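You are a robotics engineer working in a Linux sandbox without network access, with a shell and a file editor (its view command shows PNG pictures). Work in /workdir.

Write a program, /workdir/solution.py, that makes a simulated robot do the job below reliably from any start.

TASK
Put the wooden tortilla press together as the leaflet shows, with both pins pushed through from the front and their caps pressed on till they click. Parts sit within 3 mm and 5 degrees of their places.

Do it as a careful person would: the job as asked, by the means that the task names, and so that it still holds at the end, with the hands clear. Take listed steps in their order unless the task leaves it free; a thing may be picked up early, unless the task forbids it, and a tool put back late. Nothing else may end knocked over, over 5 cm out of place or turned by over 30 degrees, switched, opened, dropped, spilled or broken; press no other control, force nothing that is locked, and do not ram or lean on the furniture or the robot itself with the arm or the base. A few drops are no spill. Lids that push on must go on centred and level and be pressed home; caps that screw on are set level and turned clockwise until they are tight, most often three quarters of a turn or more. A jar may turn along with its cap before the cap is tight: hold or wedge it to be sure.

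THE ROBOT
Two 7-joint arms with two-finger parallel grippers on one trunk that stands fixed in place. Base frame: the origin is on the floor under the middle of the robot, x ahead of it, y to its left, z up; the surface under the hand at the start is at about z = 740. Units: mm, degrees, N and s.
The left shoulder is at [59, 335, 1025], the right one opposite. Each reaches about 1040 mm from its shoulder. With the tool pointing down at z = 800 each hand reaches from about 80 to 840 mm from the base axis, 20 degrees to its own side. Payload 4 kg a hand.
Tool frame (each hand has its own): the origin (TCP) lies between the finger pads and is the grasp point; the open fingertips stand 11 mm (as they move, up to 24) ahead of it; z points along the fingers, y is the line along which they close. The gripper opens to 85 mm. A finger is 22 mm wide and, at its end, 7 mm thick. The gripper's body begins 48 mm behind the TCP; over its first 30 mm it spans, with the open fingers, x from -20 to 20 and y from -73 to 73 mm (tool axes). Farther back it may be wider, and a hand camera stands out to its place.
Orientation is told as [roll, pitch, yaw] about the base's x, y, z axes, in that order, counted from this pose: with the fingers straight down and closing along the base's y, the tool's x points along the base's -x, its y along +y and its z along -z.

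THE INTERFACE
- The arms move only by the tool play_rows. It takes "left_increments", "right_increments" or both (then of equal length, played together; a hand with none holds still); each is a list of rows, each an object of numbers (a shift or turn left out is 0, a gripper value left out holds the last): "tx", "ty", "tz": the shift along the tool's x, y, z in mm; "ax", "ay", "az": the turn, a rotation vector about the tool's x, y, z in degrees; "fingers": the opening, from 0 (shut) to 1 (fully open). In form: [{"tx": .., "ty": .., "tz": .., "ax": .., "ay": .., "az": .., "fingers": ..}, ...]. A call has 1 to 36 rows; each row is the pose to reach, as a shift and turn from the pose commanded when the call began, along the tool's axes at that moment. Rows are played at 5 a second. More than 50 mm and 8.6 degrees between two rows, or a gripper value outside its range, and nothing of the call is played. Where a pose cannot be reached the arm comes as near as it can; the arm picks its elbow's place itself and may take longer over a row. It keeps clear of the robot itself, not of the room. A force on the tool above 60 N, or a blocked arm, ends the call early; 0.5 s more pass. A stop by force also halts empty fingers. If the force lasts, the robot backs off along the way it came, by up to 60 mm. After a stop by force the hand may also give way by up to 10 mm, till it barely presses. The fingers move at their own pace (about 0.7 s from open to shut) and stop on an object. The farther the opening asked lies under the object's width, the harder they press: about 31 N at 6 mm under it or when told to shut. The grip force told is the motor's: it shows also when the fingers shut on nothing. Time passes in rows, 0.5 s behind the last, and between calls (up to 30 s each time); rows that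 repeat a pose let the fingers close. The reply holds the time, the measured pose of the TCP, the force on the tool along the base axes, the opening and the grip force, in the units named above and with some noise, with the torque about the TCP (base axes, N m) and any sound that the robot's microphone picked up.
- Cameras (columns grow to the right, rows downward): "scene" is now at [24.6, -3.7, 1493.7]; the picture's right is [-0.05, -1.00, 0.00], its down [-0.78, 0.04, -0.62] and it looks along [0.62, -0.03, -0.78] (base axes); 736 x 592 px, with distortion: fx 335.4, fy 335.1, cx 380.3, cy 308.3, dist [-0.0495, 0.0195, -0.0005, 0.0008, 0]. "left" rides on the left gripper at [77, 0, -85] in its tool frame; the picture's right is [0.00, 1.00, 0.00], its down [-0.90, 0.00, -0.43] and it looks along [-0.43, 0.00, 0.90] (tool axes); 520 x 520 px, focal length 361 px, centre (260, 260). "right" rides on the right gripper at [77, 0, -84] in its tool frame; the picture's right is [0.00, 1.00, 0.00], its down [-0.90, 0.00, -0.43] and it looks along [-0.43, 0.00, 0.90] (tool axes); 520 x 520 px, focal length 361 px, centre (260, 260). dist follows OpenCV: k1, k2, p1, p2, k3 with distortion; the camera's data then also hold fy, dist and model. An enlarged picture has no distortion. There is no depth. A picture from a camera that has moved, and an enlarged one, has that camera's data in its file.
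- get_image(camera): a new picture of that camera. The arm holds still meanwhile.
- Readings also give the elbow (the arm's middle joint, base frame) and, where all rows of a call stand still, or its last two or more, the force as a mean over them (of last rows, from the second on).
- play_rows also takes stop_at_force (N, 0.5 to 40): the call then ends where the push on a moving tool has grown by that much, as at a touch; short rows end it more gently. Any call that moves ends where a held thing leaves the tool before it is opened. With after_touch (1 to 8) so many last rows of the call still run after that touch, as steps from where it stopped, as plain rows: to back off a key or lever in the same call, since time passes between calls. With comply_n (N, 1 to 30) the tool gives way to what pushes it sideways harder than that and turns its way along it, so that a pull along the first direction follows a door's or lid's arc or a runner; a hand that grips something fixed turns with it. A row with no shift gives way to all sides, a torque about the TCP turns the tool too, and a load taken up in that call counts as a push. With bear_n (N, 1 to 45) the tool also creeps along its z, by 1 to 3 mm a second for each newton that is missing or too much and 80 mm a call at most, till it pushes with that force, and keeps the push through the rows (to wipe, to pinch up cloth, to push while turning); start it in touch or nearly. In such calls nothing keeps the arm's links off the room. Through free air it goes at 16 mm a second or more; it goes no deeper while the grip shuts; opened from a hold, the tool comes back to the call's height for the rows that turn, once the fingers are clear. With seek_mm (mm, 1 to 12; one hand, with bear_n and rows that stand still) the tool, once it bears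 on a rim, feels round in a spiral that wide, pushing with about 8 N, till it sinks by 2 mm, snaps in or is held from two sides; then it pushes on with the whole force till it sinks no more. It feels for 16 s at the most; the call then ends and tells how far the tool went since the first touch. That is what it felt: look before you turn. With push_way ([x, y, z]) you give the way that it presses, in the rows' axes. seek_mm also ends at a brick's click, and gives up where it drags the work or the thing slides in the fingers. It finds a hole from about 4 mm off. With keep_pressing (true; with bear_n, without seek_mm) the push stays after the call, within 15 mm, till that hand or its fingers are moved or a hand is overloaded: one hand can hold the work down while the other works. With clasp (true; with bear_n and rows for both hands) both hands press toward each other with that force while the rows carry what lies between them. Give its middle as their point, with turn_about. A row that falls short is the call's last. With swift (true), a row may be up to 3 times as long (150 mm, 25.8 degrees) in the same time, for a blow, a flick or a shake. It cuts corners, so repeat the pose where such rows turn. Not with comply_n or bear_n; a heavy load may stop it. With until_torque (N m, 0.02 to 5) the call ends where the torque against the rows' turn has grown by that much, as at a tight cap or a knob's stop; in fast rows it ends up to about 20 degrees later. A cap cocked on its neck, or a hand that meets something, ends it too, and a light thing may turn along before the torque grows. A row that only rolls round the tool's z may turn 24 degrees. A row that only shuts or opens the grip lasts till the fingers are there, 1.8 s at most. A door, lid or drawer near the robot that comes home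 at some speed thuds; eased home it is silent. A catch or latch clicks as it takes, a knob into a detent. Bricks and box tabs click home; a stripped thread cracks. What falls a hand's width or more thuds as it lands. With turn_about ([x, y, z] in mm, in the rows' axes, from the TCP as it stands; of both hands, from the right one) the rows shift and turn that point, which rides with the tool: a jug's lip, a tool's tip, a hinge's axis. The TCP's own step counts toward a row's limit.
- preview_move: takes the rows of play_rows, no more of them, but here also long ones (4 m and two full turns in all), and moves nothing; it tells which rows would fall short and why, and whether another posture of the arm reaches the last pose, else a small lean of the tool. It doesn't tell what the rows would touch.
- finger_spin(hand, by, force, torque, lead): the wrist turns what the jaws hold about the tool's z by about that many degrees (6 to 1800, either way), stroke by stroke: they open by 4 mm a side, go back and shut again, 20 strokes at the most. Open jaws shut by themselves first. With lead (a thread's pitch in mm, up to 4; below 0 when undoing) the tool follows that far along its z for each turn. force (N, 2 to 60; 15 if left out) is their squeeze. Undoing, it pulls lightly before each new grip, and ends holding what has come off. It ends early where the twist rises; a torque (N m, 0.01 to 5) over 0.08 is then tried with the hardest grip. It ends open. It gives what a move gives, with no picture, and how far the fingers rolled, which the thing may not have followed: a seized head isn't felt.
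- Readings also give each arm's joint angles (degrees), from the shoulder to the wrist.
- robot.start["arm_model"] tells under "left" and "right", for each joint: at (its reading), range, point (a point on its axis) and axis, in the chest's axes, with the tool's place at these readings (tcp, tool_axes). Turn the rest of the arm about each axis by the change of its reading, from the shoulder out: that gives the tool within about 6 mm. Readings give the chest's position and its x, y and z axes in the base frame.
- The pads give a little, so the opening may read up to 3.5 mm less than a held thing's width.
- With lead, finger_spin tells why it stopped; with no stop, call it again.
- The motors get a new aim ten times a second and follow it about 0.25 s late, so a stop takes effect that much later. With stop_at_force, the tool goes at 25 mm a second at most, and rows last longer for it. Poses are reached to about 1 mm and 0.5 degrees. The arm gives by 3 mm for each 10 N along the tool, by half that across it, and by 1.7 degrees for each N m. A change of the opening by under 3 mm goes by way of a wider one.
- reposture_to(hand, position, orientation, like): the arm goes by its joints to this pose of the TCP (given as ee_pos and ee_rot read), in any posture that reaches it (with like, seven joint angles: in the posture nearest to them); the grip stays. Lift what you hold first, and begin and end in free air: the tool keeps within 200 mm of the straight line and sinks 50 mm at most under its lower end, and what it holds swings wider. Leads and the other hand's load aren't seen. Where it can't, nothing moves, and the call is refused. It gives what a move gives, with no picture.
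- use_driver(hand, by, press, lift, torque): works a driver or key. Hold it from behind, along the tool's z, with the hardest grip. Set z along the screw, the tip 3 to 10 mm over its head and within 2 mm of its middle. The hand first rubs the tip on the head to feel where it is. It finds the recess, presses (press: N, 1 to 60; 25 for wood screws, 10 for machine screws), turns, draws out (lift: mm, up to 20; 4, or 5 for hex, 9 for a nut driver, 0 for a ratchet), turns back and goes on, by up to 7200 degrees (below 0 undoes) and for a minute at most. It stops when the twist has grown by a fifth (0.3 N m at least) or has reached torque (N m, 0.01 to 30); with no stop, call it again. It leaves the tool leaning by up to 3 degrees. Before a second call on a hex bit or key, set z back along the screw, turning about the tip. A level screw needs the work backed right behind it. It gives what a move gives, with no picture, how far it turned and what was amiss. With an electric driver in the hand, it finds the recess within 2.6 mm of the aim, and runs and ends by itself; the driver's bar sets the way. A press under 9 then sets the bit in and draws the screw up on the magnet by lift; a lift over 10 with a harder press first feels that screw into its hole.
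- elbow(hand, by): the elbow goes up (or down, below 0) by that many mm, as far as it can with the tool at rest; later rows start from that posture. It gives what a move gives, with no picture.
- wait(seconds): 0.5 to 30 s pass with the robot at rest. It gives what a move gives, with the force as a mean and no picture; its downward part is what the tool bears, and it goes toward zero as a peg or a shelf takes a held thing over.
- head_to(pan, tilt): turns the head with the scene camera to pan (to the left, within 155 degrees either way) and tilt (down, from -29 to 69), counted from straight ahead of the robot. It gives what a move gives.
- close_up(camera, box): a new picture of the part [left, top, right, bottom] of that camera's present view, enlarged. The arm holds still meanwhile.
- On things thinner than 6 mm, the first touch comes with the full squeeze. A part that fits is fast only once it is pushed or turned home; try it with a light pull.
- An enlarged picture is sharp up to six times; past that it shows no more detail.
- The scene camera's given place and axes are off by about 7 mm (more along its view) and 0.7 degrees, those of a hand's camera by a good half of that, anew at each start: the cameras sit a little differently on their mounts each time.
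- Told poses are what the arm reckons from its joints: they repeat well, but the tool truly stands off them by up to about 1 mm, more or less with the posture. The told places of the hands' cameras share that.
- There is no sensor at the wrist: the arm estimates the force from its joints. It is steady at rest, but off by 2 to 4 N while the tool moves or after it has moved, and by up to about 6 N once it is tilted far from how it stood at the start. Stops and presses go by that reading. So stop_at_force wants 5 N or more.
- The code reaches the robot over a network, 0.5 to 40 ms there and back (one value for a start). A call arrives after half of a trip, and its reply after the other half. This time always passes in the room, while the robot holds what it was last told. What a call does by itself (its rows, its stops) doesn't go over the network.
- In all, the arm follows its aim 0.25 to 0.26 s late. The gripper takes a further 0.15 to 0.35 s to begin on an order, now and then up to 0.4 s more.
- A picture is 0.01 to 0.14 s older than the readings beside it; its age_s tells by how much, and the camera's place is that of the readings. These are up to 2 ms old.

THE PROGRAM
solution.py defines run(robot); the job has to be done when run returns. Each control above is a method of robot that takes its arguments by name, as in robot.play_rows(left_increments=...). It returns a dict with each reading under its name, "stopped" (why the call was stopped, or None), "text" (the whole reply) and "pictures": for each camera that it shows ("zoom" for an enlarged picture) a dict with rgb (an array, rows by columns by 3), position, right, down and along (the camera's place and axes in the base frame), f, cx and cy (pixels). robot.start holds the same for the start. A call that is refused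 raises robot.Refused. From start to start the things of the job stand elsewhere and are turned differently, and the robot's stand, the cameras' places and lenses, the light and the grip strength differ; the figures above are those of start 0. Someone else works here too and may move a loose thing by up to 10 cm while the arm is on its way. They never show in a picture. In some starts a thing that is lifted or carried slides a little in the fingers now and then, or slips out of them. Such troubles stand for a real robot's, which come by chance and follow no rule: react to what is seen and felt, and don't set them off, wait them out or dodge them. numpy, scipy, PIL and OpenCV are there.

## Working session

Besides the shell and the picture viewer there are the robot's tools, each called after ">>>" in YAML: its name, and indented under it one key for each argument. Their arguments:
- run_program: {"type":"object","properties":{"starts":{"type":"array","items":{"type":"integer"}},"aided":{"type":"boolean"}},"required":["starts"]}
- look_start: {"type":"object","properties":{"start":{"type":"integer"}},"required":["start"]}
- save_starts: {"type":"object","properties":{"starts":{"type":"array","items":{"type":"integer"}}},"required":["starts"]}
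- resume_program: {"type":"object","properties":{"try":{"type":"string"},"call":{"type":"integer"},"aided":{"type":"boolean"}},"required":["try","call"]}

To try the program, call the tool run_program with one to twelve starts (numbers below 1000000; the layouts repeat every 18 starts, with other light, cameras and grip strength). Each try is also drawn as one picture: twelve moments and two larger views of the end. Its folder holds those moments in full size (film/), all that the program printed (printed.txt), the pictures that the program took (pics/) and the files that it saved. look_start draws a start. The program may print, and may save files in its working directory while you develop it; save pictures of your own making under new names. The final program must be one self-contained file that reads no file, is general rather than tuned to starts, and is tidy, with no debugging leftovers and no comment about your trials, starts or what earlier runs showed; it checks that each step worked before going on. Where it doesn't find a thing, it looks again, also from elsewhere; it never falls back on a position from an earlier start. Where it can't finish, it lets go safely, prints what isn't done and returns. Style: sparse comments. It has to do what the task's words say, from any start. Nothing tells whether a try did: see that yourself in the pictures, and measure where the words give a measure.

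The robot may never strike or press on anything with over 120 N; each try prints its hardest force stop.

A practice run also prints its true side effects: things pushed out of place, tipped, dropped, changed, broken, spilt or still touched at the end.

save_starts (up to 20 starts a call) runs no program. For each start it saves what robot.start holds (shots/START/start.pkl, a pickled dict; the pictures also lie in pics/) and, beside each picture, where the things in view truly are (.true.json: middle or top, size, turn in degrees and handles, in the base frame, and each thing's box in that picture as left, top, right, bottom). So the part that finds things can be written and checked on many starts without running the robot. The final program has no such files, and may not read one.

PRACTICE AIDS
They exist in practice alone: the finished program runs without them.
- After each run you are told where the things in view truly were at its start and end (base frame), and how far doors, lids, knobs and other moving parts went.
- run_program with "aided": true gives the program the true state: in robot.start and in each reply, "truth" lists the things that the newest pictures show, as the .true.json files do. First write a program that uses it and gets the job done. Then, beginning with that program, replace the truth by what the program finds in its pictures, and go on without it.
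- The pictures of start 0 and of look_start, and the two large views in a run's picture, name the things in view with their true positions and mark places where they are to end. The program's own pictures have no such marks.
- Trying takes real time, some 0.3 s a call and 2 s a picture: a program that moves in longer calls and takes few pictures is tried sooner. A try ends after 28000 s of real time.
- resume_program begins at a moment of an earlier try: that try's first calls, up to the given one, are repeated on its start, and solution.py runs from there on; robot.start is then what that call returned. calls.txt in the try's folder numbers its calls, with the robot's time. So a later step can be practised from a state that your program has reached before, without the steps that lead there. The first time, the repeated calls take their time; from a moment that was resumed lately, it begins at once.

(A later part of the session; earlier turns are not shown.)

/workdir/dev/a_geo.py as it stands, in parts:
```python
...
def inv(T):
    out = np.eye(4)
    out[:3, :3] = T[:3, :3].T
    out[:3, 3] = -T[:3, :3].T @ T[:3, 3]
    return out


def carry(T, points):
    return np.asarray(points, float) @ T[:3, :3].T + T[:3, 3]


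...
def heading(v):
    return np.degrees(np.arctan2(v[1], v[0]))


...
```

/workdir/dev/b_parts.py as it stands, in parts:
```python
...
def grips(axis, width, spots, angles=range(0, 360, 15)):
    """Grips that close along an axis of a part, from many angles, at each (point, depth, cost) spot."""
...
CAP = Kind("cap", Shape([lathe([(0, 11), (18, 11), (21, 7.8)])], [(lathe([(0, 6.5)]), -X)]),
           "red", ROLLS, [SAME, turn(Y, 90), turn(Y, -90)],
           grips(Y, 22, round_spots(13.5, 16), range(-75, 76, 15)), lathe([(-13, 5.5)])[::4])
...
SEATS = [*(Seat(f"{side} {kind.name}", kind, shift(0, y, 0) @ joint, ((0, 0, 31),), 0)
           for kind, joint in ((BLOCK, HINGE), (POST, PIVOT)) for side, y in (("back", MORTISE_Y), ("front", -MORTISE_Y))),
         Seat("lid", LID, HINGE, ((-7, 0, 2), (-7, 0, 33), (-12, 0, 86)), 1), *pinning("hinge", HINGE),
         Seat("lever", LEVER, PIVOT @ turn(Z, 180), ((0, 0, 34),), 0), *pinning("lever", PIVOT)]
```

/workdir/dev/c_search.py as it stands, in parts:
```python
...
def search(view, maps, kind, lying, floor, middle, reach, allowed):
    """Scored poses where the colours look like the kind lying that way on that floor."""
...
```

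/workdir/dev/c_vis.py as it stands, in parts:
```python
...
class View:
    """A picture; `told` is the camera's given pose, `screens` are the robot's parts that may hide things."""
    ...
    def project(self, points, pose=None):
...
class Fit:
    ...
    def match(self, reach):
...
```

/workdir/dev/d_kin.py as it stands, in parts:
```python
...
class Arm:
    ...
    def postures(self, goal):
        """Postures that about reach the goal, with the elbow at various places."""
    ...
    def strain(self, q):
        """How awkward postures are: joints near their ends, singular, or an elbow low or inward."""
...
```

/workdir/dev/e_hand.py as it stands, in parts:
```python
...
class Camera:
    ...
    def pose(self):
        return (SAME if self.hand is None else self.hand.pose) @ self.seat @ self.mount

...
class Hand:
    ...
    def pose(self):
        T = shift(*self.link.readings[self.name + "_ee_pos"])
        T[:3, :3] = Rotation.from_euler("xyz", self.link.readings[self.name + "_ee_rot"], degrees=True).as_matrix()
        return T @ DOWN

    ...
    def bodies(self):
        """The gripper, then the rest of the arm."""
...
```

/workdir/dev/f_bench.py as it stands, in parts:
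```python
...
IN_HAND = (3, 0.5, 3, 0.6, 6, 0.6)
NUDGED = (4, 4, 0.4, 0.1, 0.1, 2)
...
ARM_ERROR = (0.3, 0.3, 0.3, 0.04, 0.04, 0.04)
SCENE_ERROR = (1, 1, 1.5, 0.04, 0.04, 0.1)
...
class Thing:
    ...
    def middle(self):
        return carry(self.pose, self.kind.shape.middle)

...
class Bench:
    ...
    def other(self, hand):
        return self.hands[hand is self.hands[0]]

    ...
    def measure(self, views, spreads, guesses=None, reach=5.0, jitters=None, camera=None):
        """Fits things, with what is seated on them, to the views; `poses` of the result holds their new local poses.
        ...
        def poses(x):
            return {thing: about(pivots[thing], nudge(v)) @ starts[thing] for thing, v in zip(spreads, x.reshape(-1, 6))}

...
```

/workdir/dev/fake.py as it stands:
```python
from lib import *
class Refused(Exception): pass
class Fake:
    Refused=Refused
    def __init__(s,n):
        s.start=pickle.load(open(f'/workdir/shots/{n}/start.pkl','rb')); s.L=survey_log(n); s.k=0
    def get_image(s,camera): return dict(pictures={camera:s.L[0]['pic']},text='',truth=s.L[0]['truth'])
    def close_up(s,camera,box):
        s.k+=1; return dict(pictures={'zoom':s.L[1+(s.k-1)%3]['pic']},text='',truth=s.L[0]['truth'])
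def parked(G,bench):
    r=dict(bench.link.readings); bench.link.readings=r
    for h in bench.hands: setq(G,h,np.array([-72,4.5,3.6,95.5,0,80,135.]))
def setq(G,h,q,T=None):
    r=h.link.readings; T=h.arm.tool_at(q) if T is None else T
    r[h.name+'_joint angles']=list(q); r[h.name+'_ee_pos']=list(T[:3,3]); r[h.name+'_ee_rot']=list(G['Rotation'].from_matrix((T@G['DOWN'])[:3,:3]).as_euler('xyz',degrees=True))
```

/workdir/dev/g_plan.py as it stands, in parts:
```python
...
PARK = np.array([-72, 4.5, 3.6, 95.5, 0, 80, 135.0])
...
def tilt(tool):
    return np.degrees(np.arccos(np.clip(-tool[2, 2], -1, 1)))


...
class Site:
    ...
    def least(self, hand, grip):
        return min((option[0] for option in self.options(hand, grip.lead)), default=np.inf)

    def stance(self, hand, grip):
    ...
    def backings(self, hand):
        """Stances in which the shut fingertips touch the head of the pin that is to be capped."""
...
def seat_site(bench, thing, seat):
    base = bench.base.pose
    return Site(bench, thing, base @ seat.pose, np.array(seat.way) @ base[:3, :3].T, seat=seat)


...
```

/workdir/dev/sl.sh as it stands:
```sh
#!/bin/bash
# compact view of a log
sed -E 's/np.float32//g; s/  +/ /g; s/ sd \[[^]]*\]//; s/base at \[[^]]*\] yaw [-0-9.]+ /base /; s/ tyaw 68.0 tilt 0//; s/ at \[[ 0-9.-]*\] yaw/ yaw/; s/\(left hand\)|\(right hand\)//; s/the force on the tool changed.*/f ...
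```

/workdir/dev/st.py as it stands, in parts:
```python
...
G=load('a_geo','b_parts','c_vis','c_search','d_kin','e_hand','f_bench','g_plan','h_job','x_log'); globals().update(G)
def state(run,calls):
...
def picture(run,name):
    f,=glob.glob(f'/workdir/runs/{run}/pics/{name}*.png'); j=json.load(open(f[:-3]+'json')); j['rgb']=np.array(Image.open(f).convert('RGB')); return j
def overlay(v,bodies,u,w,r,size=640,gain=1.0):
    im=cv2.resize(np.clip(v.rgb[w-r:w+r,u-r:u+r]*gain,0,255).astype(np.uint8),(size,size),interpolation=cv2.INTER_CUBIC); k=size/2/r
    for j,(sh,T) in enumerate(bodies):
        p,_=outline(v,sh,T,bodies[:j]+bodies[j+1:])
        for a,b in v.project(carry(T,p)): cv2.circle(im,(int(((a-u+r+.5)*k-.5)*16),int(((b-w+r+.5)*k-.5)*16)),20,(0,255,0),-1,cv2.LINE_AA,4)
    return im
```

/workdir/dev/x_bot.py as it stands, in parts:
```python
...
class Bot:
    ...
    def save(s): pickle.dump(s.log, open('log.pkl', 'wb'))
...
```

View /tmp/a.png

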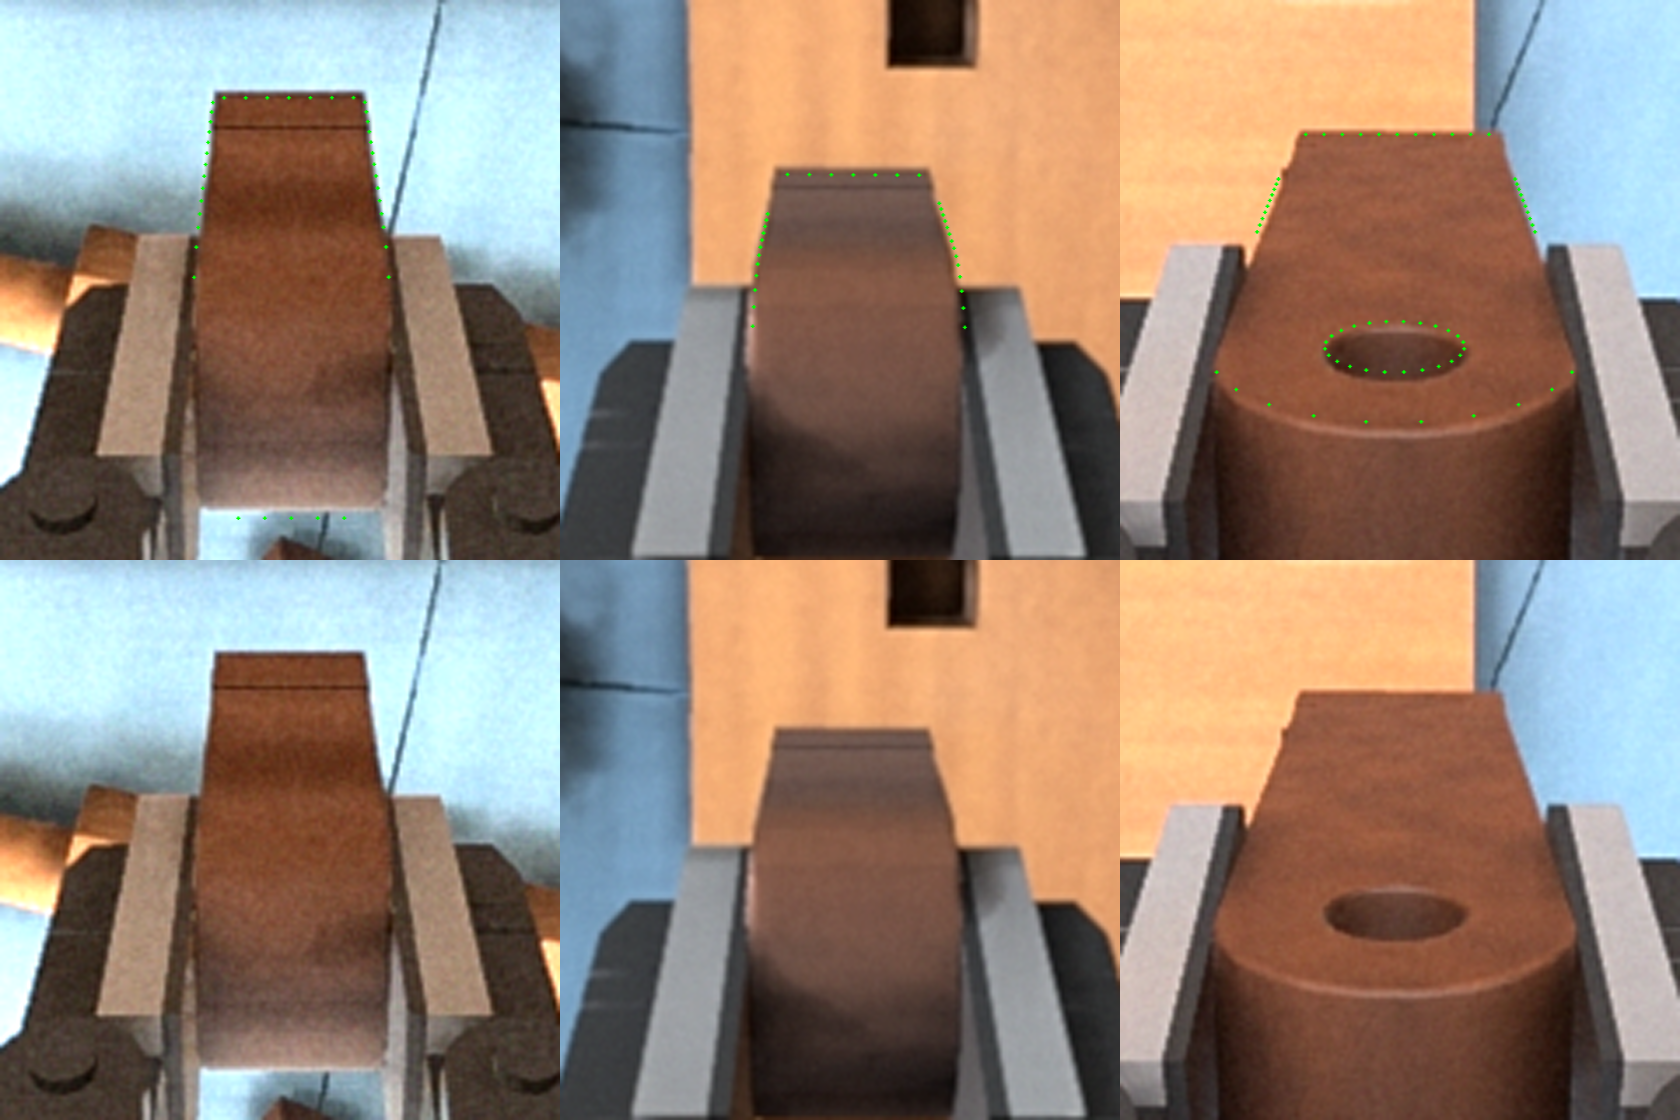

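```bash
cd /workdir/dev; cat > gset.py <<'EOF'
from st import *
import re
def cases(prefix):
    for d in sorted(glob.glob(f'/workdir/runs/{prefix}_start*')):
        run=d.split('/')[-1]; L=open(d+'/log.txt').read().split('\n'); pics=[f[:3] for f in sorted(os.listdir(d+'/pics')) if f.endswith('png') and f[:3]!='000']
        cur=None
        for i,l in enumerate(L):
            if 'ADVANCE' in l:
                if cur and cur['g']: yield cur
                c=int(l[1:].split()[0]); cur=None
            if 'PLAN' in l:
                m=re.search(r'PLAN (.*) (left|right) .* grip \[(.*?)\] \[(.*?)\]',l)
                cur=dict(run=run,c=c,seat=m[1],hand=m[2],p=np.fromstring(m[3],sep=' '),x=np.fromstring(m[4],sep=' '),g=[])
            m=re.match(r'\s+(.*?) at \[(.*?)\] .* ERR \[(.*?)\] tyaw (\S+) tilt (\S+)',l)
            if m and cur is not None and 'base at' in L[i-1]:
                ns=[pics[int(n)-1] for n in re.findall(r"'[a-z]+(\d+)'",L[i-1])]
                cur['g'].append(dict(pics=ns,true=np.fromstring(m[2],sep=' ')-np.fromstring(m[3],sep=' '),tilt=float(m[5]),verify='VERIFY' in L[i+1]))
        if cur and cur['g']: yield cur
def setup(case):
    job,b=state(case['run'],case['c']); seat=next(s for s in SEATS if s.name==case['seat']); h=b.hands[case['hand']=='right']
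    g=min(seat.kind.grips,key=lambda g:np.linalg.norm(g.pose[:3,3]-case['p'])+10*np.linalg.norm(g.pose[:3,0]-case['x']))
    free=[t for t in b.things if t.kind is seat.kind and t.parent is None]
    t=job.begun if job.begun in free else free[0]
    for o in free: o.local=None
    h.load,h.grip=t,g; t.parent,t.local=h,inv(g.pose); h.link.readings=dict(h.link.readings)
    return job,b,h,t,seat
def views_of(case,G_,b,h):
    vs=[View(picture(case['run'],n),c) for n,c in zip(G_['pics'],(h.camera,b.scene))]
    tool=vs[0].told@inv(h.camera.seat); P=h.arm.postures(tool); q=P[h.arm.strain(P).argmin()] if len(P) else h.joints
    setq(G,h,q,tool); h.link.readings[h.name+'_width']=h.grip.width+8*G_['verify']; setq(G,b.other(h),PARK)
    for v in vs: v.screens=[x for hh in b.hands for x in hh.bodies()[:1 if hh is v.camera.hand else None]]
    return vs
EOF
cat > /tmp/t1.py <<'EOF'
from gset import *
from collections import defaultdict
R=defaultdict(list)
for case in cases('014'):
    if case['run'] in ('014_start13',) and case['c']>60: continue
    if not any(k in case['seat'] for k in sys.argv[1:]): continue
    job,b,h,t,seat=setup(case); row=[]
    for G_ in case['g'][:2]:
        if G_['verify']: continue
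        vs=views_of(case,G_,b,h); nom=carry(h.pose@inv(h.grip.pose),t.kind.shape.middle)-G_['true']
        fit=b.measure(vs,{b.base:NUDGED,t:IN_HAND},None,5,[ARM_ERROR,SCENE_ERROR][:len(vs)])
        for th,l in fit.poses.items(): th.local=l
        e=t.middle-G_['true']; A=h.pose[:3,:3]
        row+=[*(nom@A),*(e@A),fit.x[10],fit.hits[0,1]/max(1,fit.count[0,1]),fit.share[1]]
    if len(row)==18: R[seat.kind.name].append(row)
for k,r in R.items():
    r=np.array(r); print(k,len(r)); print(' med',np.median(r,0).round(2)); print(' sd ',r.std(0).round(2)); print(' min',r.min(0).round(2)); print(' max',r.max(0).round(2))
EOF
time PYTHONPATH=$PYTHONPATH:. python3 /tmp/t1.py block post lid lever pin cap
```

```text
hinge block 25
 med [-0.3  -0.01 -0.03 -0.42  0.02  0.46 -0.48  0.78  0.78 -0.14  0.04  0.16 -0.23  0.06  0.55  0.81  0.85  0.86]
 sd  [0.85 0.54 0.59 0.65 0.54 0.56 0.93 0.12 0.12 0.96 0.54 0.74 0.72 0.5  0.48 0.87 0.1  0.06]
 min [-1.89 -1.69 -1.27 -1.77 -1.68 -0.89 -1.77  0.62  0.62 -2.58 -1.24 -1.76 -1.15 -1.17 -0.38 -2.22  0.68  0.75]
 max [1.34 0.97 1.05 1.26 0.99 1.39 2.3  1.   1.   1.74 1.03 1.51 1.71 1.01 1.41 2.01 1.   0.98]
lever post 18
 med [-0.32 -0.13 -0.18 -0.13 -0.15  0.28 -0.08  0.9   0.9  -0.19 -0.29 -0.24 -0.21 -0.21  0.43  0.4   0.87  0.85]
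 sd  [1.04 0.72 0.51 0.58 0.72 0.43 0.31 0.13 0.13 1.15 0.67 0.5  0.74 0.64 0.5  0.32 0.1  0.08]
 min [-2.23 -1.87 -1.56 -0.99 -1.86 -0.68 -0.85  0.58  0.58 -2.38 -1.82 -1.3  -1.47 -1.9  -0.53 -0.26  0.67  0.7 ]
 max [1.71 1.33 0.76 1.47 1.35 1.4  0.63 1.   1.   1.81 1.14 0.4  1.86 0.96 1.43 0.87 1.   1.  ]
lid 8
 med [ 0.22  0.12 -0.21  0.01  0.16  0.75 -0.04  0.88  0.88  0.16 -0.01 -0.3  -0.15  0.26  0.41  0.07  0.91  0.82]
 sd  [0.78 0.45 1.55 0.91 0.46 0.58 0.37 0.06 0.06 0.73 0.34 1.33 0.76 0.48 0.48 0.24 0.04 0.06]
 min [-0.9  -0.73 -4.48 -1.41 -0.68  0.11 -0.65  0.81  0.81 -1.   -0.6  -4.05 -1.42 -0.86  0.06 -0.5   0.87  0.69]
 max [1.55 0.46 0.84 1.7  0.54 1.95 0.46 1.   1.   1.39 0.37 0.41 1.01 0.66 1.58 0.2  0.99 0.9 ]
pin 17
 med [-0.03 -0.37  0.05  0.14 -0.15 -0.22  0.13  0.96  0.96  0.1  -0.01  0.04  0.23 -0.15 -0.55 -0.06  0.93  0.93]
 sd  [0.69 1.04 0.59 0.73 0.98 0.56 0.61 0.05 0.05 0.68 1.03 0.76 0.66 0.98 0.84 0.54 0.1  0.1 ]
 min [-1.6  -1.83 -1.17 -1.72 -2.   -1.5  -1.04  0.83  0.83 -1.58 -2.03 -0.8  -1.55 -2.28 -2.62 -1.15  0.64  0.64]
 max [0.67 2.12 1.06 0.75 2.04 0.68 1.15 1.   1.   0.99 2.04 1.37 0.97 2.07 0.7  0.7  1.   1.  ]
cap 12
 med [ 0.11 -0.4  -0.7   0.34 -0.38 -0.18  0.25  0.95  0.95 -0.19 -0.07 -0.69  0.   -0.02  0.12  0.02  0.95  0.54]
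 sd  [1.16 0.89 0.83 0.82 0.88 0.82 0.45 0.11 0.11 1.72 0.84 0.83 1.02 0.83 0.91 0.56 0.09 0.23]
 min [-1.21 -2.28 -2.08 -0.74 -2.25 -1.9  -0.62  0.62  0.62 -1.41 -2.02 -1.69 -0.91 -1.98 -2.43 -0.85  0.75  0.25]
 max [3.21 0.44 0.48 2.24 0.43 1.1  0.74 1.   1.   5.26 0.61 0.86 2.4  0.68 1.13 1.12 1.   0.91]
lever 6
 med [ 1.11 -0.11 -0.68  0.63 -0.04  0.96 -0.09  0.87  0.87  0.97 -0.13 -0.75  0.48  0.04  0.26  0.41  0.83  0.72]
 sd  [0.69 0.48 0.22 0.57 0.42 0.34 0.77 0.09 0.09 0.7  0.52 0.48 0.6  0.48 0.49 0.68 0.06 0.03]
 min [-0.05 -0.45 -1.04 -0.22 -0.31  0.41 -1.5   0.7   0.7  -0.24 -0.36 -1.7   0.26 -0.41  0.02 -0.58  0.7   0.67]
 max [ 1.83  0.91 -0.39  1.6   0.96  1.38  1.01  0.91  0.91  1.95  1.13 -0.26  1.74  1.14  1.46  1.33  0.9   0.75]
real	0m46.971s
user	0m43.134s
sys	0m0.531s
```

```bash
cd /workdir/runs; ../dev/sl.sh 014_start2/log.txt | sed -n '94,145p' | grep -v "ADVANCE" | sed -E 's/fit \[.*\] q [0-9.]+ \[[^]]*\]//; s/tyaw/ty/' | cut -c1-190
```

```text
[128 t298] PLAN lid right 3.63 tilts 0.51 0.07 grip [120. 0 38.06] [1. 0 0.] 
[133 t312]  lid yaw -2.8 dx [0.3 1.3 0 0.5 0.2 0.3] sh 0.93/258 ERR [ 0.2 -0.5 0.5] ty -3.0 tilt 0
[139 t329] fit rejected ['right52'] q 0.96 [0.96] base dx [-0.9 -0.1 0 0 0 -0.4] sh 0.07/4 ERR [-0.6 -0.3 -0.5] ty 85.0 tilt 0
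 lid yaw -95.2 dx [ 0.6 0.2 5.2 -0.1 0 0.2] sh 0.97/210 ERR [ 0.1 0.3 -0.6] ty -95.0 tilt 0
[141 t329]  base dx [-0.7 0.1 0 0 0 -0.1] sh 0.84/286 ERR [-0.4 -0.1 -0.5] ty 85.0 tilt 0
 lid yaw -95.2 dx [ 0.4 0 4.7 0 0.1 0.2] sh 0.83/662 ERR [ 0.3 0.4 -1.1] ty -95.0 tilt 0
[142 t334] go [-7. 0 33.] at [-6.72 0.5 32.54] F [-0.16 -0.42 -5. ] False
[144 t334]  base dx [-0.3 0.4 0 0 0 0 ] sh 0.84/288 ERR [-0.7 0.4 -0.5] ty 85.0 tilt 0
 lid yaw -95.8 dx [ 0 0.1 0.6 0 -0.1 0.1] sh 0.86/631 ERR [-0.4 -0.2 -0.6] ty -96.0 tilt 0
[145 t337] go [-7. 0 33.] at [-6.52 0.92 32.86] F [-0.38 -0.14 -5.4 ] False
[146 t342] go [-7. 0 2.5] at [-7. -0.38 2.68] F [ 0.53 -1.26 -5.6 ] False
[148 t342]  base dx [ 0.2 -0.3 0 0 0 0 ] sh 0.89/301 ERR [-0.5 0.1 -0.5] ty 85.0 tilt 0
 lid yaw -95.2 dx [ 0.2 0.1 -0.3 0 0.1 0 ] sh 0.87/572 ERR [0 -0.7 -0.2] ty -95.0 tilt 0
[149 t345] go [ 0 0. -1.] at [ 0.28 0.02 -0.18] F [ 0.09 -2. -2.6 ] False
[154 t350]  base dx [ 0.2 -0.3 -0.1 0 0 0 ] sh 0.81/337 ERR [-0.3 -0.2 -0.6] ty 85.0 tilt 0
 lid yaw -95.3 dx [-0.1 -0.3 -0.1 0 0.2 0 ] sh 0.82/679 ERR [ 0 -0.1 -0.3] ty -95.0 tilt 0
[154 t350] VERIFY lid [ 0.14 -0.23 0.1 ] 0.21 0.82
[154 t350] PLAN hinge pin right 3.92 tilts 15.04 21.12 grip [-19.32 0 19.86] [-0.97 0 -0.26] 
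[157 t382]  pin yaw 5.9 dx [ 0.7 -0.7 0.1 0 -0.3 0.2] sh 0.93/103 ERR [-0.3 -0.8 0.1] ty -84.0 tilt 90
[163 t395]  base dx [ 0.4 0.2 0 0 0 0.2] sh 0.92/90 ERR [ 0.1 0 -0.6] ty 85.0 tilt 0
 pin yaw -5.5 dx [ 0.3 0 0.3 0 -0.7 0 ] sh 0.97/59 ERR [-0.5 -0.2 1.1] ty -95.0 tilt 90
[164 t401] go [ 0 -102. 0.] at [ 0.07 -101.74 -0.26] F [-1.16 -1.61 -0.9 ] False
[166 t401]  base dx [ 0.2 0.4 0 0 0 -0.3] sh 0.74/158 ERR [ 0.3 0.4 -0.6] ty 85.0 tilt 0
 pin yaw -5.4 dx [0 0 -0.1 0 -1.2 0 ] sh 0.96/57 ERR [ 0.3 -0.9 1.6] ty -95.0 tilt 91
[167 t402] go [ 0 -102. 0.] at [ 0.1 -101.5 0.37] F [-0.66 -1.47 0.1 ] False
[168 t405] go [ 0 -84. 0.] at [ -1.04 -87.43 0.01] F [-0.82 -5. -1.3 ] False
[170 t405]  base dx [ 2.7 -0.3 0 0 0 -1. ] sh 0.70/195 ERR [ 0 0.1 -0.6] ty 84.0 tilt 0
 pin yaw -5.3 dx [ 0.2 -0.1 0.1 0.1 -0.2 0.2] sh 0.98/61 ERR [ 0.2 0 1.5] ty -95.0 tilt 91
[171 t407] go [ 1.38 -101.32 -0.16] at [ 1.33 -98.73 0.51] F [ 0.62 -0.13 -1.5 ] False
[172 t409] go [ 0 -84. 0.] at [ 0.01 -86.38 -0.46] F [-0.78 -4.62 -1.3 ] False
[174 t409]  base dx [ 3.8 -0.2 0 0 0 -1.2] sh 0.76/194 ERR [ 0.8 0 -0.6] ty 83.0 tilt 0
 pin yaw -6.5 dx [0 0.1 -0.2 0 -1.2 -0.1] sh 0.99/58 ERR [ 0.3 -1.2 2.2] ty -96.0 tilt 91
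[175 t411] go [ 3.01 -101.32 0.07] at [ 3.35 -98.78 0.15] F [ 0.01 -0.81 -1.5 ] False
[176 t413] go [ 0 -84. 1.5] at [ -0.61 -87.35 1.84] F [-0.93 -5.07 -1.1 ] False
[178 t413]  base dx [ 2.7 -0.3 0 0 0. -1. ] sh 0.71/195 ERR [ 0.6 -0.3 -0.6] ty 82.0 tilt 0
 pin yaw -7.8 dx [ 0.1 0 0.2 0 0 0.1] sh 0.98/60 ERR [-0.4 -1. 2.2] ty -98.0 tilt 93
[179 t415] go [ 1.69 -101.1 1.69] at [ 2.01 -97.7 1.96] F [-0.15 -0.33 -0.6 ] False
[180 t417] go [ 0 -84. -1.5] at [ -0.34 -85.65 -1.29] F [ 1.19 -4.47 -1.2 ] False
[182 t417]  base dx [ 4.2 -0.5 0 0 0 -1.4] sh 0.85/194 ERR [ 0.8 0.2 -0.6] ty 80.0 tilt 0
 pin yaw -8.6 dx [ 0.1 0.1 0.2 0 -0.3 -0.1] sh 0.97/58 ERR [ 0.2 -1.3 2.4] ty -98.0 tilt 93
[183 t419] go [ 2.9 -101.7 -1.39] at [ 2.6 -100.04 -1.51] F [ 0.53 -0.11 -1.1 ] False
[184 t422] go [ 1.5 -84. 0 ] at [ 0.76 -86.97 -0.31] F [ 0.1 -3.44 -0.1 ] False
[186 t422]  base dx [ 3.3 -0.1 0 0 0 -0.9] sh 0.73/196 ERR [ 0.1 0.1 -0.6] ty 79.0 tilt 0
 pin yaw -9.9 dx [ 0 0 0 0. -0.5 0.1] sh 0.99/58 ERR [ 0.1 -1.1 1.7] ty -99.0 tilt 93
[187 t424] go [ 3.43 -101.03 -0.22] at [ 3.34 -98.41 0.01] F [-0.12 -0.43 -0.4 ] False
[188 t426] go [ -1.5 -84. 0 ] at [ -2.49 -86.36 0.64] F [ 1.64 -5.28 0.71] False
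[190 t426]  base dx [ 3.2 -0.1 0 0 0 -1.1] sh 0.73/194 ERR [ 0.3 -0.1 -0.7] ty 78.0 tilt 0
 pin yaw -11.3 dx [ 0 -0.2 -0.1 0.1 -0.1 0.2] sh 0.98/58 ERR [-0.4 -1.5 2.2] ty -101.0 tilt 93
[191 t428] go [ 0.8 -100.82 0.67] at [ 1.05 -98.61 0.45] F [ 0.13 -0.59 -1.8 ] False
[191 t428] TROUBLE the hinge pin would not go through
```

```bash
cd /workdir/runs; ../dev/sl.sh 014_start11/log.txt | sed -n '102,161p' | grep -v "ADVANCE" | sed -E 's/fit \[.*\] q [0-9.]+ \[[^]]*\]//; s/tyaw/ty/' | cut -c1-170
```

```text
[141 t298] PLAN lid right 2.22 tilts 12.17 10.0 grip [122.61 0 42.83] [ 0.98 0 -0.17] 
[148 t319]  lid yaw 98.1 dx [ 0.8 -0.2 -0.5 0 0. 0.1] sh 0.86/254 ERR [ 0.7 0.1 -0.3] ty 98.0 tilt 0
[150 t325] ! play_rows stopped in row 16 : force
[150 t325] TROUBLE the fingers met something on the way to the lid
[154 t333] review: missing lid -0.4100717 1.0
[154 t333] seek lid 72 [(0.42), (0.36), (0.25), (0.24), (0.24), (0.22), (0.22)] 0.69
[154 t333]  lid yaw 100.8 dx [-0.5 1.6 0 0 0 0 ] sh 0.69/346 ERR [-0.6 0.3 0.2] ty 101.0 tilt 0
[154 t333] PLAN lid right 2.08 tilts 30.0 30.0 grip [127.53 0 41.04] [-0.87 0 0.5 ] 
[158 t348]  lid yaw 100.6 dx [ 1.2 1.3 -0.2 0 0. -0.2] sh 0.88/222 ERR [0.6 1.6 0.1] ty 101.0 tilt 0
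[165 t369] fit rejected ['right57'] q 0.81 [0.81] base dx [0. 0 0. 0 0. 0.] sh 0.00/0 ERR [-0.4 0.9 -0.2] ty 106.0 tilt 0
 lid yaw -74.3 dx [ 0.4 0.2 1.6 0 0.4 0 ] sh 0.81/247 ERR [-0.2 2.5 -0.8] ty -74.0 tilt 0
[167 t369]  base dx [-1. 0.8 0 0 0 0 ] sh 0.66/272 ERR [-1.3 1.7 -0.2] ty 106.0 tilt 0
 lid yaw -74.3 dx [-0.1 0.3 1. 0.2 -0.1 0 ] sh 0.81/705 ERR [ 0.1 1.7 -0.8] ty -74.0 tilt 0
[168 t375] go [-7. 0 33.] at [-6.99 -0.12 32.32] F [ 1.05 -0.71 -4.3 ] False
[170 t375]  base dx [ 0.8 0.6 -0.1 0 0 0.1] sh 0.85/302 ERR [-0.6 2.3 -0.4] ty 106.0 tilt 0
 lid yaw -74.3 dx [-0.9 0.2 2. 0 0.1 0 ] sh 0.81/670 ERR [-0.4 1.4 -0.2] ty -74.0 tilt 0
[171 t377] go [-7. 0 33.] at [-6.66 0.65 32.75] F [ 0.63 -1.43 -6.2 ] False
[172 t382] go [-7. 0 2.5] at [-7.4 0.63 2.65] F [ 0.14 -0.98 -4.2 ] False
[174 t382]  base dx [ 0.1 0.1 0 0 0 0. ] sh 0.85/325 ERR [-0.5 2.4 -0.4] ty 106.0 tilt 0
 lid yaw -74.3 dx [ 0 -0.1 0.4 0 0. 0 ] sh 0.85/621 ERR [ 0.4 2.4 -0.4] ty -74.0 tilt 0
[175 t386] go [ 0 0. -1.] at [-0.07 -1.06 -0.07] F [ 0.97 -1.32 -3.3 ] False
[180 t390]  base dx [ 0.2 -0.2 0 0 0 0 ] sh 0.77/335 ERR [-0.3 2.1 -0.4] ty 106.0 tilt 0
 lid yaw -73.8 dx [ 0.1 0.4 -0.2 0.1 0 -0.1] sh 0.78/693 ERR [-0.3 1.9 -0.2] ty -74.0 tilt 0
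[180 t390] VERIFY lid [ 0.02 -0.54 -0.18] 0.27 0.78
[180 t390] PLAN hinge pin right 1.87 tilts 15.05 15.02 grip [-21.17 0 17.45] [-0.97 0 -0.26] 
[184 t404]  pin yaw 15.2 dx [ 1.7 0.7 0.1 0.1 -0.5 0 ] sh 0.93/102 ERR [0.9 2.3 0.3] ty -75.0 tilt 90
[190 t417]  base dx [ 1.5 1. 0 0 0 -0.1] sh 0.88/89 ERR [ 1.2 3.1 -0.4] ty 106.0 tilt 0
 pin yaw 15.9 dx [-0.2 0 -0.1 0 -1. 0.1] sh 0.95/56 ERR [0.2 2.2 1.5] ty -74.0 tilt 90
[191 t423] go [ 0 -102. 0.] at [ 0.07 -102.29 0.19] F [ 0.15 -2.75 0.7 ] False
[193 t423]  base dx [-0.4 -1.1 0 0 0 -0.2] sh 0.80/170 ERR [ 0.8 2. -0.4] ty 106.0 tilt 0
 pin yaw 16.1 dx [ 0.3 0 0.1 0 -1.1 -0.1] sh 0.95/54 ERR [-0.5 2. 2.6] ty -74.0 tilt 91
[194 t425] go [ 0 -102. 0.] at [ -0.15 -101.98 0.11] F [-0.62 -2.94 -0.4 ] False
[195 t427] go [ 0 -84. 0.] at [ -0.07 -86.39 -0.07] F [-0.59 -6.9 -0.7 ] False
[197 t427]  base dx [ 3.3 1. 0 0 0 -1.2] sh 0.68/165 ERR [ 1.1 2.1 -0.3] ty 104.0 tilt 0
 pin yaw 15.8 dx [ 0.2 0.1 0.2 0 -1.1 -0.1] sh 0.97/55 ERR [-0.3 1.8 1.3] ty -74.0 tilt 91
[198 t429] go [ 2.69 -101.27 0.05] at [ 2.45 -99.88 1.11] F [-1.73 -0.28 -0.8 ] False
[199 t432] go [ 0 -84. 0.] at [ -0.95 -85.27 0.6 ] F [-0.52 -6.79 -0.4 ] False
[201 t432]  base dx [ 4.4 1.6 0 0 0 -1.5] sh 0.71/163 ERR [ 1.5 1.6 -0.3] ty 103.0 tilt 0
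 pin yaw 14.9 dx [0 0 0 0 -1.4 0 ] sh 0.97/53 ERR [-0.1 2.5 2.6] ty -75.0 tilt 91
[202 t434] go [ 2.79 -101.62 1.05] at [ 2.35 -100.74 1.19] F [ 0.09 -1.36 -1.7 ] False
[203 t436] go [ 0 -84. 1.5] at [ -0.45 -85.09 1.43] F [-1.12 -8.36 0.1 ] False
[205 t436]  base dx [ 4.2 1. 0.1 0 0. -1.5] sh 0.65/155 ERR [ 0.7 1.6 -0.3] ty 102.0 tilt 0
 pin yaw 13.2 dx [ 0.2 0.1 0.2 0 -0.9 -0.1] sh 0.97/54 ERR [-0.4 2.5 1.9] ty -77.0 tilt 92
[206 t438] go [ 2.75 -101.39 1.43] at [ 2.96 -99.98 1.96] F [-0.71 -1.49 0.3 ] False
[207 t440] go [ 0 -84. -1.5] at [ -0.76 -85.34 -1.95] F [-0.23 -7.1 1. ] False
[209 t440]  base dx [ 4. 1.2 0 0. 0 -1.5] sh 0.61/139 ERR [ 0.7 1.8 -0.2] ty 100.0 tilt 0
 pin yaw 11.6 dx [ 0.2 0 0.1 0 -0.9 0 ] sh 0.97/54 ERR [-0.1 2.4 2.5] ty -79.0 tilt 92
[210 t442] go [ 2.93 -101.56 -1.87] at [ 2.77 -100.14 -1.37] F [ 0.98 -1.9 -0.7 ] False
[211 t445] go [ 1.5 -84. 0 ] at [ 0.72 -85.9 0.39] F [ 0.14 -8.86 1.5 ] False
[213 t445]  base dx [ 4. 0.9 0 0. 0 -1.4] sh 0.79/140 ERR [ 0.7 1.7 -0.2] ty 99.0 tilt 0
 pin yaw 10.2 dx [ 0.1 -0.1 0.1 0 -1. 0.1] sh 0.97/52 ERR [0.3 2.8 1.9] ty -80.0 tilt 92
[214 t447] go [ 4.2 -101.76 0.58] at [ 4.78 -100.52 0.88] F [-0.34 -0.25 -1.1 ] False
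[215 t449] go [ -1.5 -84. 0 ] at [ -1.92 -85.9 -0.35] F [ 0.33 -7.74 -0.3 ] False
[217 t449]  base dx [ 4.1 0.7 0 0. 0 -1.4] sh 0.87/145 ERR [ 0.8 1.3 -0.2] ty 98.0 tilt 0
 pin yaw 8.9 dx [-0.1 0.1 0 0 -1. -0.1] sh 0.96/49 ERR [-0.5 2.2 2.4] ty -82.0 tilt 92
[218 t451] go [ 1.21 -101.66 -0.03] at [ 1. -100.17 0.51] F [ 0.13 -1.33 0.1 ] False
[218 t451] TROUBLE the hinge pin would not go through
```

```bash
cd /workdir/dev; cat > /tmp/t1.py <<'EOF'
from gset import *
z=[]
for case in cases('014'):
    if 'pin' not in case['seat']: continue
    job,b,h,t,seat=setup(case); G_=case['g'][0]; v=views_of(case,G_,b,h)[0]
    out=[]
    for k in range(5):
        fit=b.measure([v],{b.base:NUDGED,t:IN_HAND},None,3,[ARM_ERROR])
        for th,l in fit.poses.items(): th.local=l
    tip=carry(t.local,(92,0,0)); nom=carry(inv(h.grip.pose),(92,0,0)); D=h.grip.pose@t.local
    print(case['run'],case['seat'],case['p'],case['x'],'tip dev',carry(D,(92,0,0))-(92,0,0),'head',carry(D,(-11,0,0))+(11,0,0),fit.doubt[6:12])
    if case['run'] in('014_start2','014_start11','014_start4') and len(z)<3 and 'hinge' in case['seat'] and case['c'] in (154,180,146):
        c=v.project(carry(h.pose@inv(h.grip.pose),(20,0,0))).astype(int); z.append(overlay(v,[(t.kind.shape,h.pose@inv(h.grip.pose))],260,int(np.clip(c[1],130,390)),130,640,1.2))
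save(z,3)
EOF
time PYTHONPATH=$PYTHONPATH:. python3 /tmp/t1.py
```

```text
014_start1 hinge pin [-24.32   0.    19.86] [-0.97  0.   -0.26] tip dev [-0.59 -0.69 -0.73] head [-0.59  0.   -0.65] [1.5  0.4  2.06 0.57 0.68 0.36]
014_start1 lever pin [-18.67   0.    17.45] [-0.97  0.   -0.26] tip dev [-0.68  0.77 -0.1 ] head [-0.68  0.13  0.5 ] [1.54 0.4  2.35 0.58 0.82 0.38]
014_start11 hinge pin [-21.17   0.    17.45] [-0.97  0.   -0.26] tip dev [ 0.43 -0.31  3.19] head [ 0.49  0.14 -0.19] [1.39 0.39 2.19 0.58 3.51 0.38]
014_start11 hinge pin [-28.03   0.    15.64] [0.87 0.   0.5 ] tip dev [ 0.22  0.63 -0.23] head [ 0.22 -0.19 -0.79] [1.21 0.37 1.88 0.53 1.17 0.39]
014_start11 lever pin [-16.5    0.    18.06] [1. 0. 0.] tip dev [ 0.13 -0.07  1.48] head [ 0.17 -0.38 -1.1 ] [1.26 0.33 1.74 0.6  2.62 0.27]
014_start2 hinge pin [-19.32   0.    19.86] [-0.97  0.   -0.26] tip dev [0.39 0.56 2.44] head [ 0.44  0.11 -0.88] [1.27 0.38 2.05 0.58 3.57 0.38]
014_start2 hinge pin [-14.33   0.    17.45] [ 0.97  0.   -0.26] tip dev [0.19 1.51 2.51] head [ 0.22 -0.03  0.14] [0.9  0.31 1.26 0.58 1.66 0.28]
014_start2 lever pin [-16.5    0.    18.06] [1. 0. 0.] tip dev [ 0.73 -0.43  1.64] head [ 0.76  0.08 -0.72] [1.33 0.35 1.9  0.6  2.76 0.29]
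014_start2 lever pin [-23.03   0.    15.64] [-0.87  0.   -0.5 ] tip dev [-0.47  0.16  0.42] head [-0.46  0.01 -0.31] [1.38 0.4  2.16 0.54 0.8  0.42]
014_start4 hinge pin [-14.     0.    18.06] [1. 0. 0.] tip dev [0.01 0.24 1.83] head [0.01 0.61 0.9 ] [1.23 0.34 1.74 0.6  2.62 0.32]
014_start4 lever pin [-18.67   0.    17.45] [-0.97  0.   -0.26] tip dev [-0.92  0.38  4.69] head [-0.84 -0.04  0.79] [1.51 0.39 2.15 0.59 3.95 0.44]
014_start6 hinge pin [-21.17   0.    17.45] [-0.97  0.   -0.26] tip dev [-0.19  0.16  0.14] head [-0.19  0.36  0.59] [1.45 0.39 2.02 0.58 0.68 0.33]
014_start6 lever pin [-18.67   0.    17.45] [-0.97  0.   -0.26] tip dev [-0.93  0.39  1.8 ] head [-0.92  0.07  0.09] [1.41 0.39 1.9  0.58 0.64 0.33]
014_start7 hinge pin [-14.     0.    18.06] [-1.  0. -0.] tip dev [-0.35  0.68  3.06] head [-0.3   0.26  0.04] [1.45 0.39 1.91 0.6  4.92 0.47]
014_start7 lever pin [-14.33   0.    17.45] [ 0.97  0.   -0.26] tip dev [0.85 0.51 2.29] head [ 0.88 -0.38 -0.17] [0.96 0.31 1.44 0.58 1.94 0.27]
014_start8 hinge pin [-24.32   0.    19.86] [-0.97  0.   -0.26] tip dev [-0.02 -0.93  0.25] head [-0.01 -0.07  0.84] [1.59 0.42 2.22 0.58 0.72 0.36]
014_start9 hinge pin [-21.17   0.    17.45] [-0.97  0.   -0.26] tip dev [-0.23 -0.18 -0.4 ] head [-0.23  0.07  0.37] [1.48 0.39 2.35 0.58 0.83 0.34]
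real	0m15.169s
user	0m14.646s
sys	0m0.142s
```

View /tmp/a.png

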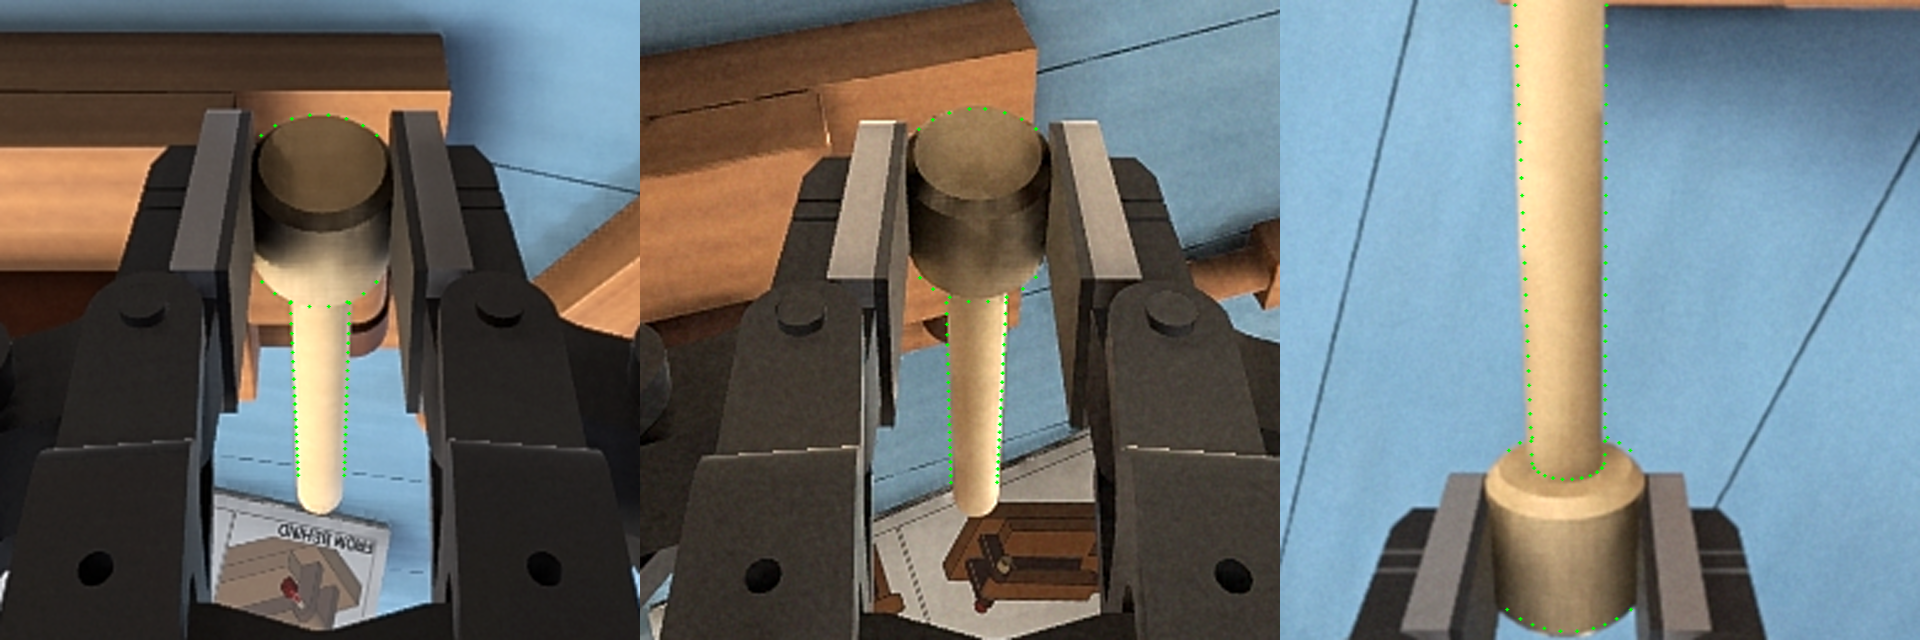

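```bash
cd /workdir/runs; grep -n "lid at" 014_start11/log.txt | head -5 | cut -c1-130; sed -n 141,154p 014_start11/calls.txt | tr '\n' ';'; echo; for s in 2 6; do grep -n -B4 -A5 "slipped out" 014_start$s/log.txt | cut -c1-210; done; cd /workdir/dev; cat > /tmp/t1.py <<'EOF'
from st import *
job,b=state('014_start9',244)
print(b.base.pose[:3,3],heading(b.base.pose[:3,0]))
seat=SEATS[6]; cap=job.begun
site=seat_site(b,cap,seat); print('seat',site.poses[0][:3,3],site.poses[0][:3,0])
for h in b.hands:
    L=[site.least(h,g) for g in CAP.grips]
    print(h.name,'least',np.min(L),'backings',[round(s.cost,1) for s in site.backings(h)][:8])
site.seat=seat._replace(); 
G['Site'].backing=lambda s,h,g,st: st._replace(cost=0)
for h in b.hands:
    print(h.name,[(round(s.cost,1),round(tilt(s.tool))) for s in (site.stance(h,g) for g in CAP.grips[::6]) if s])
for t in b.things: print(t.kind.name,t.middle.round(0),end='; ')
EOF
time PYTHONPATH=$PYTHONPATH:. python3 /tmp/t1.py
```

```text
17:[33 t67] fit  ['scene15', 'scene16', 'scene17'] q 0.73 [0.   0.81 0.7 ] lid at [ 805.9 -416.7  766.1] yaw 98.0 dx [-1.1 -1.5 -0
103:[148 t319] fit  ['right53'] q 0.86 [0.86] lid at [ 806.7 -416.9  765.7] yaw 98.1 dx [ 0.8 -0.2 -0.5  0.   0.   0.1] sd [0.2 0.
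108:[154 t333] fit  ['scene54'] q 0.69 [0.69] lid at [ 761.4 -353.7  766.2] yaw 100.8 dx [-0.5  1.6 -0.   0.  -0.   0. ] sd [1.4 1
111:[158 t348] fit  ['right56'] q 0.88 [0.88] lid at [ 762.6 -352.4  766.1] yaw 100.6 dx [ 1.2  1.3 -0.2  0.   0.  -0.2] sd [0.2 0
113:      lid at [634.8 -39.5 908.2] yaw -74.3 dx [ 0.4  0.2  1.6  0.   0.4 -0. ] sd [0.4 0.3 0.5 0.3 0.3 0.2] sh 0.81/247 ERR [-0
141 297.5 s close_up;142 301.4 s reposture_to;143 304.8 s reposture_to;144 306.3 s play_rows;145 312.9 s reposture_to;146 319.4 s reposture_to;147 319.4 s get_image;148 320.0 s get_image;149 321.5 s play_rows;150 325.4 s play_rows;151 327.3 s play_rows;152 330.3 s reposture_to;153 332.6 s reposture_to;154 332.6 s get_image;
86-[113 t260] === ADVANCE lid real 524 cpu 43
87-[113 t260] PLAN lid right 3.5 tilts 0.04 0.07 grip [120.     0.    38.06] [-1.  0. -0.] 
88-[120 t283] fit  ['right47'] q 0.91 [0.91] lid at [ 697.9 -213.4  766.1] yaw -2.3 dx [-0.1  1.5 -0.1 -0.   0.   0. ] sd [0.3 0.2 0.4 0.2 0.2 0.2] sh 0.91/239 ERR [-0.1  0.6  0.1] tyaw -2.0 tilt 0
89-[124 t292]    ! play_rows stopped in row 8 (right hand): the held thing left the tool; the commanded pose is now the measured one []
90:[124 t292] TROUBLE the lid slipped out of the fingers
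91-[127 t298] === ADVANCE lid real 565 cpu 45
92-[128 t298] seek lid 108 [np.float32(0.73), np.float32(0.61), np.float32(0.41)] 0.92
93-[128 t298] fit  ['scene49'] q 0.92 [0.92] lid at [ 698.8 -214.8  766.4] yaw -3.0 dx [-2.4  2.1  0.2 -0.5  0.   0. ] sd [3.2 1.1 3.4 0.6 0.5 0.3] sh 0.92/308 ERR [-0.2 -1.8  0.4] tyaw -3.0 tilt 0
94-[128 t298] PLAN lid right 3.63 tilts 0.51 0.07 grip [120.     0.    38.06] [1. 0. 0.] 
95-[133 t312] fit  ['right51'] q 0.93 [0.93] lid at [ 699.2 -213.5  766.5] yaw -2.8 dx [0.3 1.3 0.  0.5 0.2 0.3] sd [0.2 0.2 0.4 0.4 0.4 0.1] sh 0.93/258 ERR [ 0.2 -0.5  0.5] tyaw -3.0 tilt 0
87-[116 t268] === ADVANCE lid real 502 cpu 41
88-[116 t268] PLAN lid right 1.64 tilts 10.05 10.04 grip [121.75   0.    37.9 ] [ 0.98  0.   -0.17] 
89-[123 t282] fit  ['right47'] q 0.96 [0.96] lid at [ 737.5 -279.8  766. ] yaw -63.4 dx [ 0.9  0.1 -0.3  0.   0.   0. ] sd [0.2 0.2 0.4 0.2 0.2 0.1] sh 0.96/283 ERR [-0.5  1.2 -0. ] tyaw -63.0 tilt 0
90-[127 t291]    ! play_rows stopped in row 8 (right hand): the held thing left the tool; the commanded pose is now the measured one []
91:[127 t291] TROUBLE the lid slipped out of the fingers
92-[130 t297] === ADVANCE lid real 535 cpu 42
93-[131 t297] seek lid 113 [np.float32(0.73), np.float32(0.57)] 0.88
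94-[131 t297] fit  ['scene49'] q 0.88 [0.88] lid at [ 741.3 -280.3  763.1] yaw -63.5 dx [ 3.6  0.9 -3.2  0.4  0.  -1.7] sd [3.4 1.4 3.5 0.4 0.5 0.3] sh 0.88/348 ERR [ 1.3  0.7 -2.9] tyaw -64.0 tilt 0
95-[131 t297] PLAN lid right 3.65 tilts 0.41 0.05 grip [120.     0.    38.06] [-1.  0. -0.] 
96-[136 t312] fit  ['right51'] q 0.88 [0.88] lid at [ 740.  -279.8  765.9] yaw -63.8 dx [-1.3  0.5  2.9 -0.4  0.2 -0.3] sd [0.2 0.3 0.6 0.4 0.4 0.2] sh 0.88/259 ERR [-0.   1.2 -0.1] tyaw -64.0 tilt 0
[ 740.34 -102.84  769.33] -101.39588066895921
seat [801.65   1.4  781.55] [ 0.98 -0.2  -0.  ]
left least 0.7501321272045789 backings [np.float64(0.5), np.float64(0.5), np.float64(0.5), np.float64(0.5), np.float64(0.5), np.float64(0.5), np.float64(0.6), np.float64(0.6)]
right least 0.7377157554022037 backings [np.float64(1.0), np.float64(1.0), np.float64(1.0), np.float64(1.0), np.float64(1.0), np.float64(1.1), np.float64(1.1), np.float64(1.1)]
left []
right []
base [ 740. -103.  754.]; lid [743. -89. 796.]; pin rest [ 555. -358.  745.]; lever [657. 116. 753.]; leaflet [1040.  -11.  869.]; lever post [ 689. -209.  798.]; lever post [ 747. -221.  799.]; hinge block [793.   3. 772.]; hinge block [734.  16. 772.]; pin [759.  10. 781.]; pin [ 555. -328.  761.]; cap [ 581. -389.  764.]; cap [ 555. -444.  761.]; 
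real	0m3.225s
user	0m2.984s
sys	0m0.075s
```

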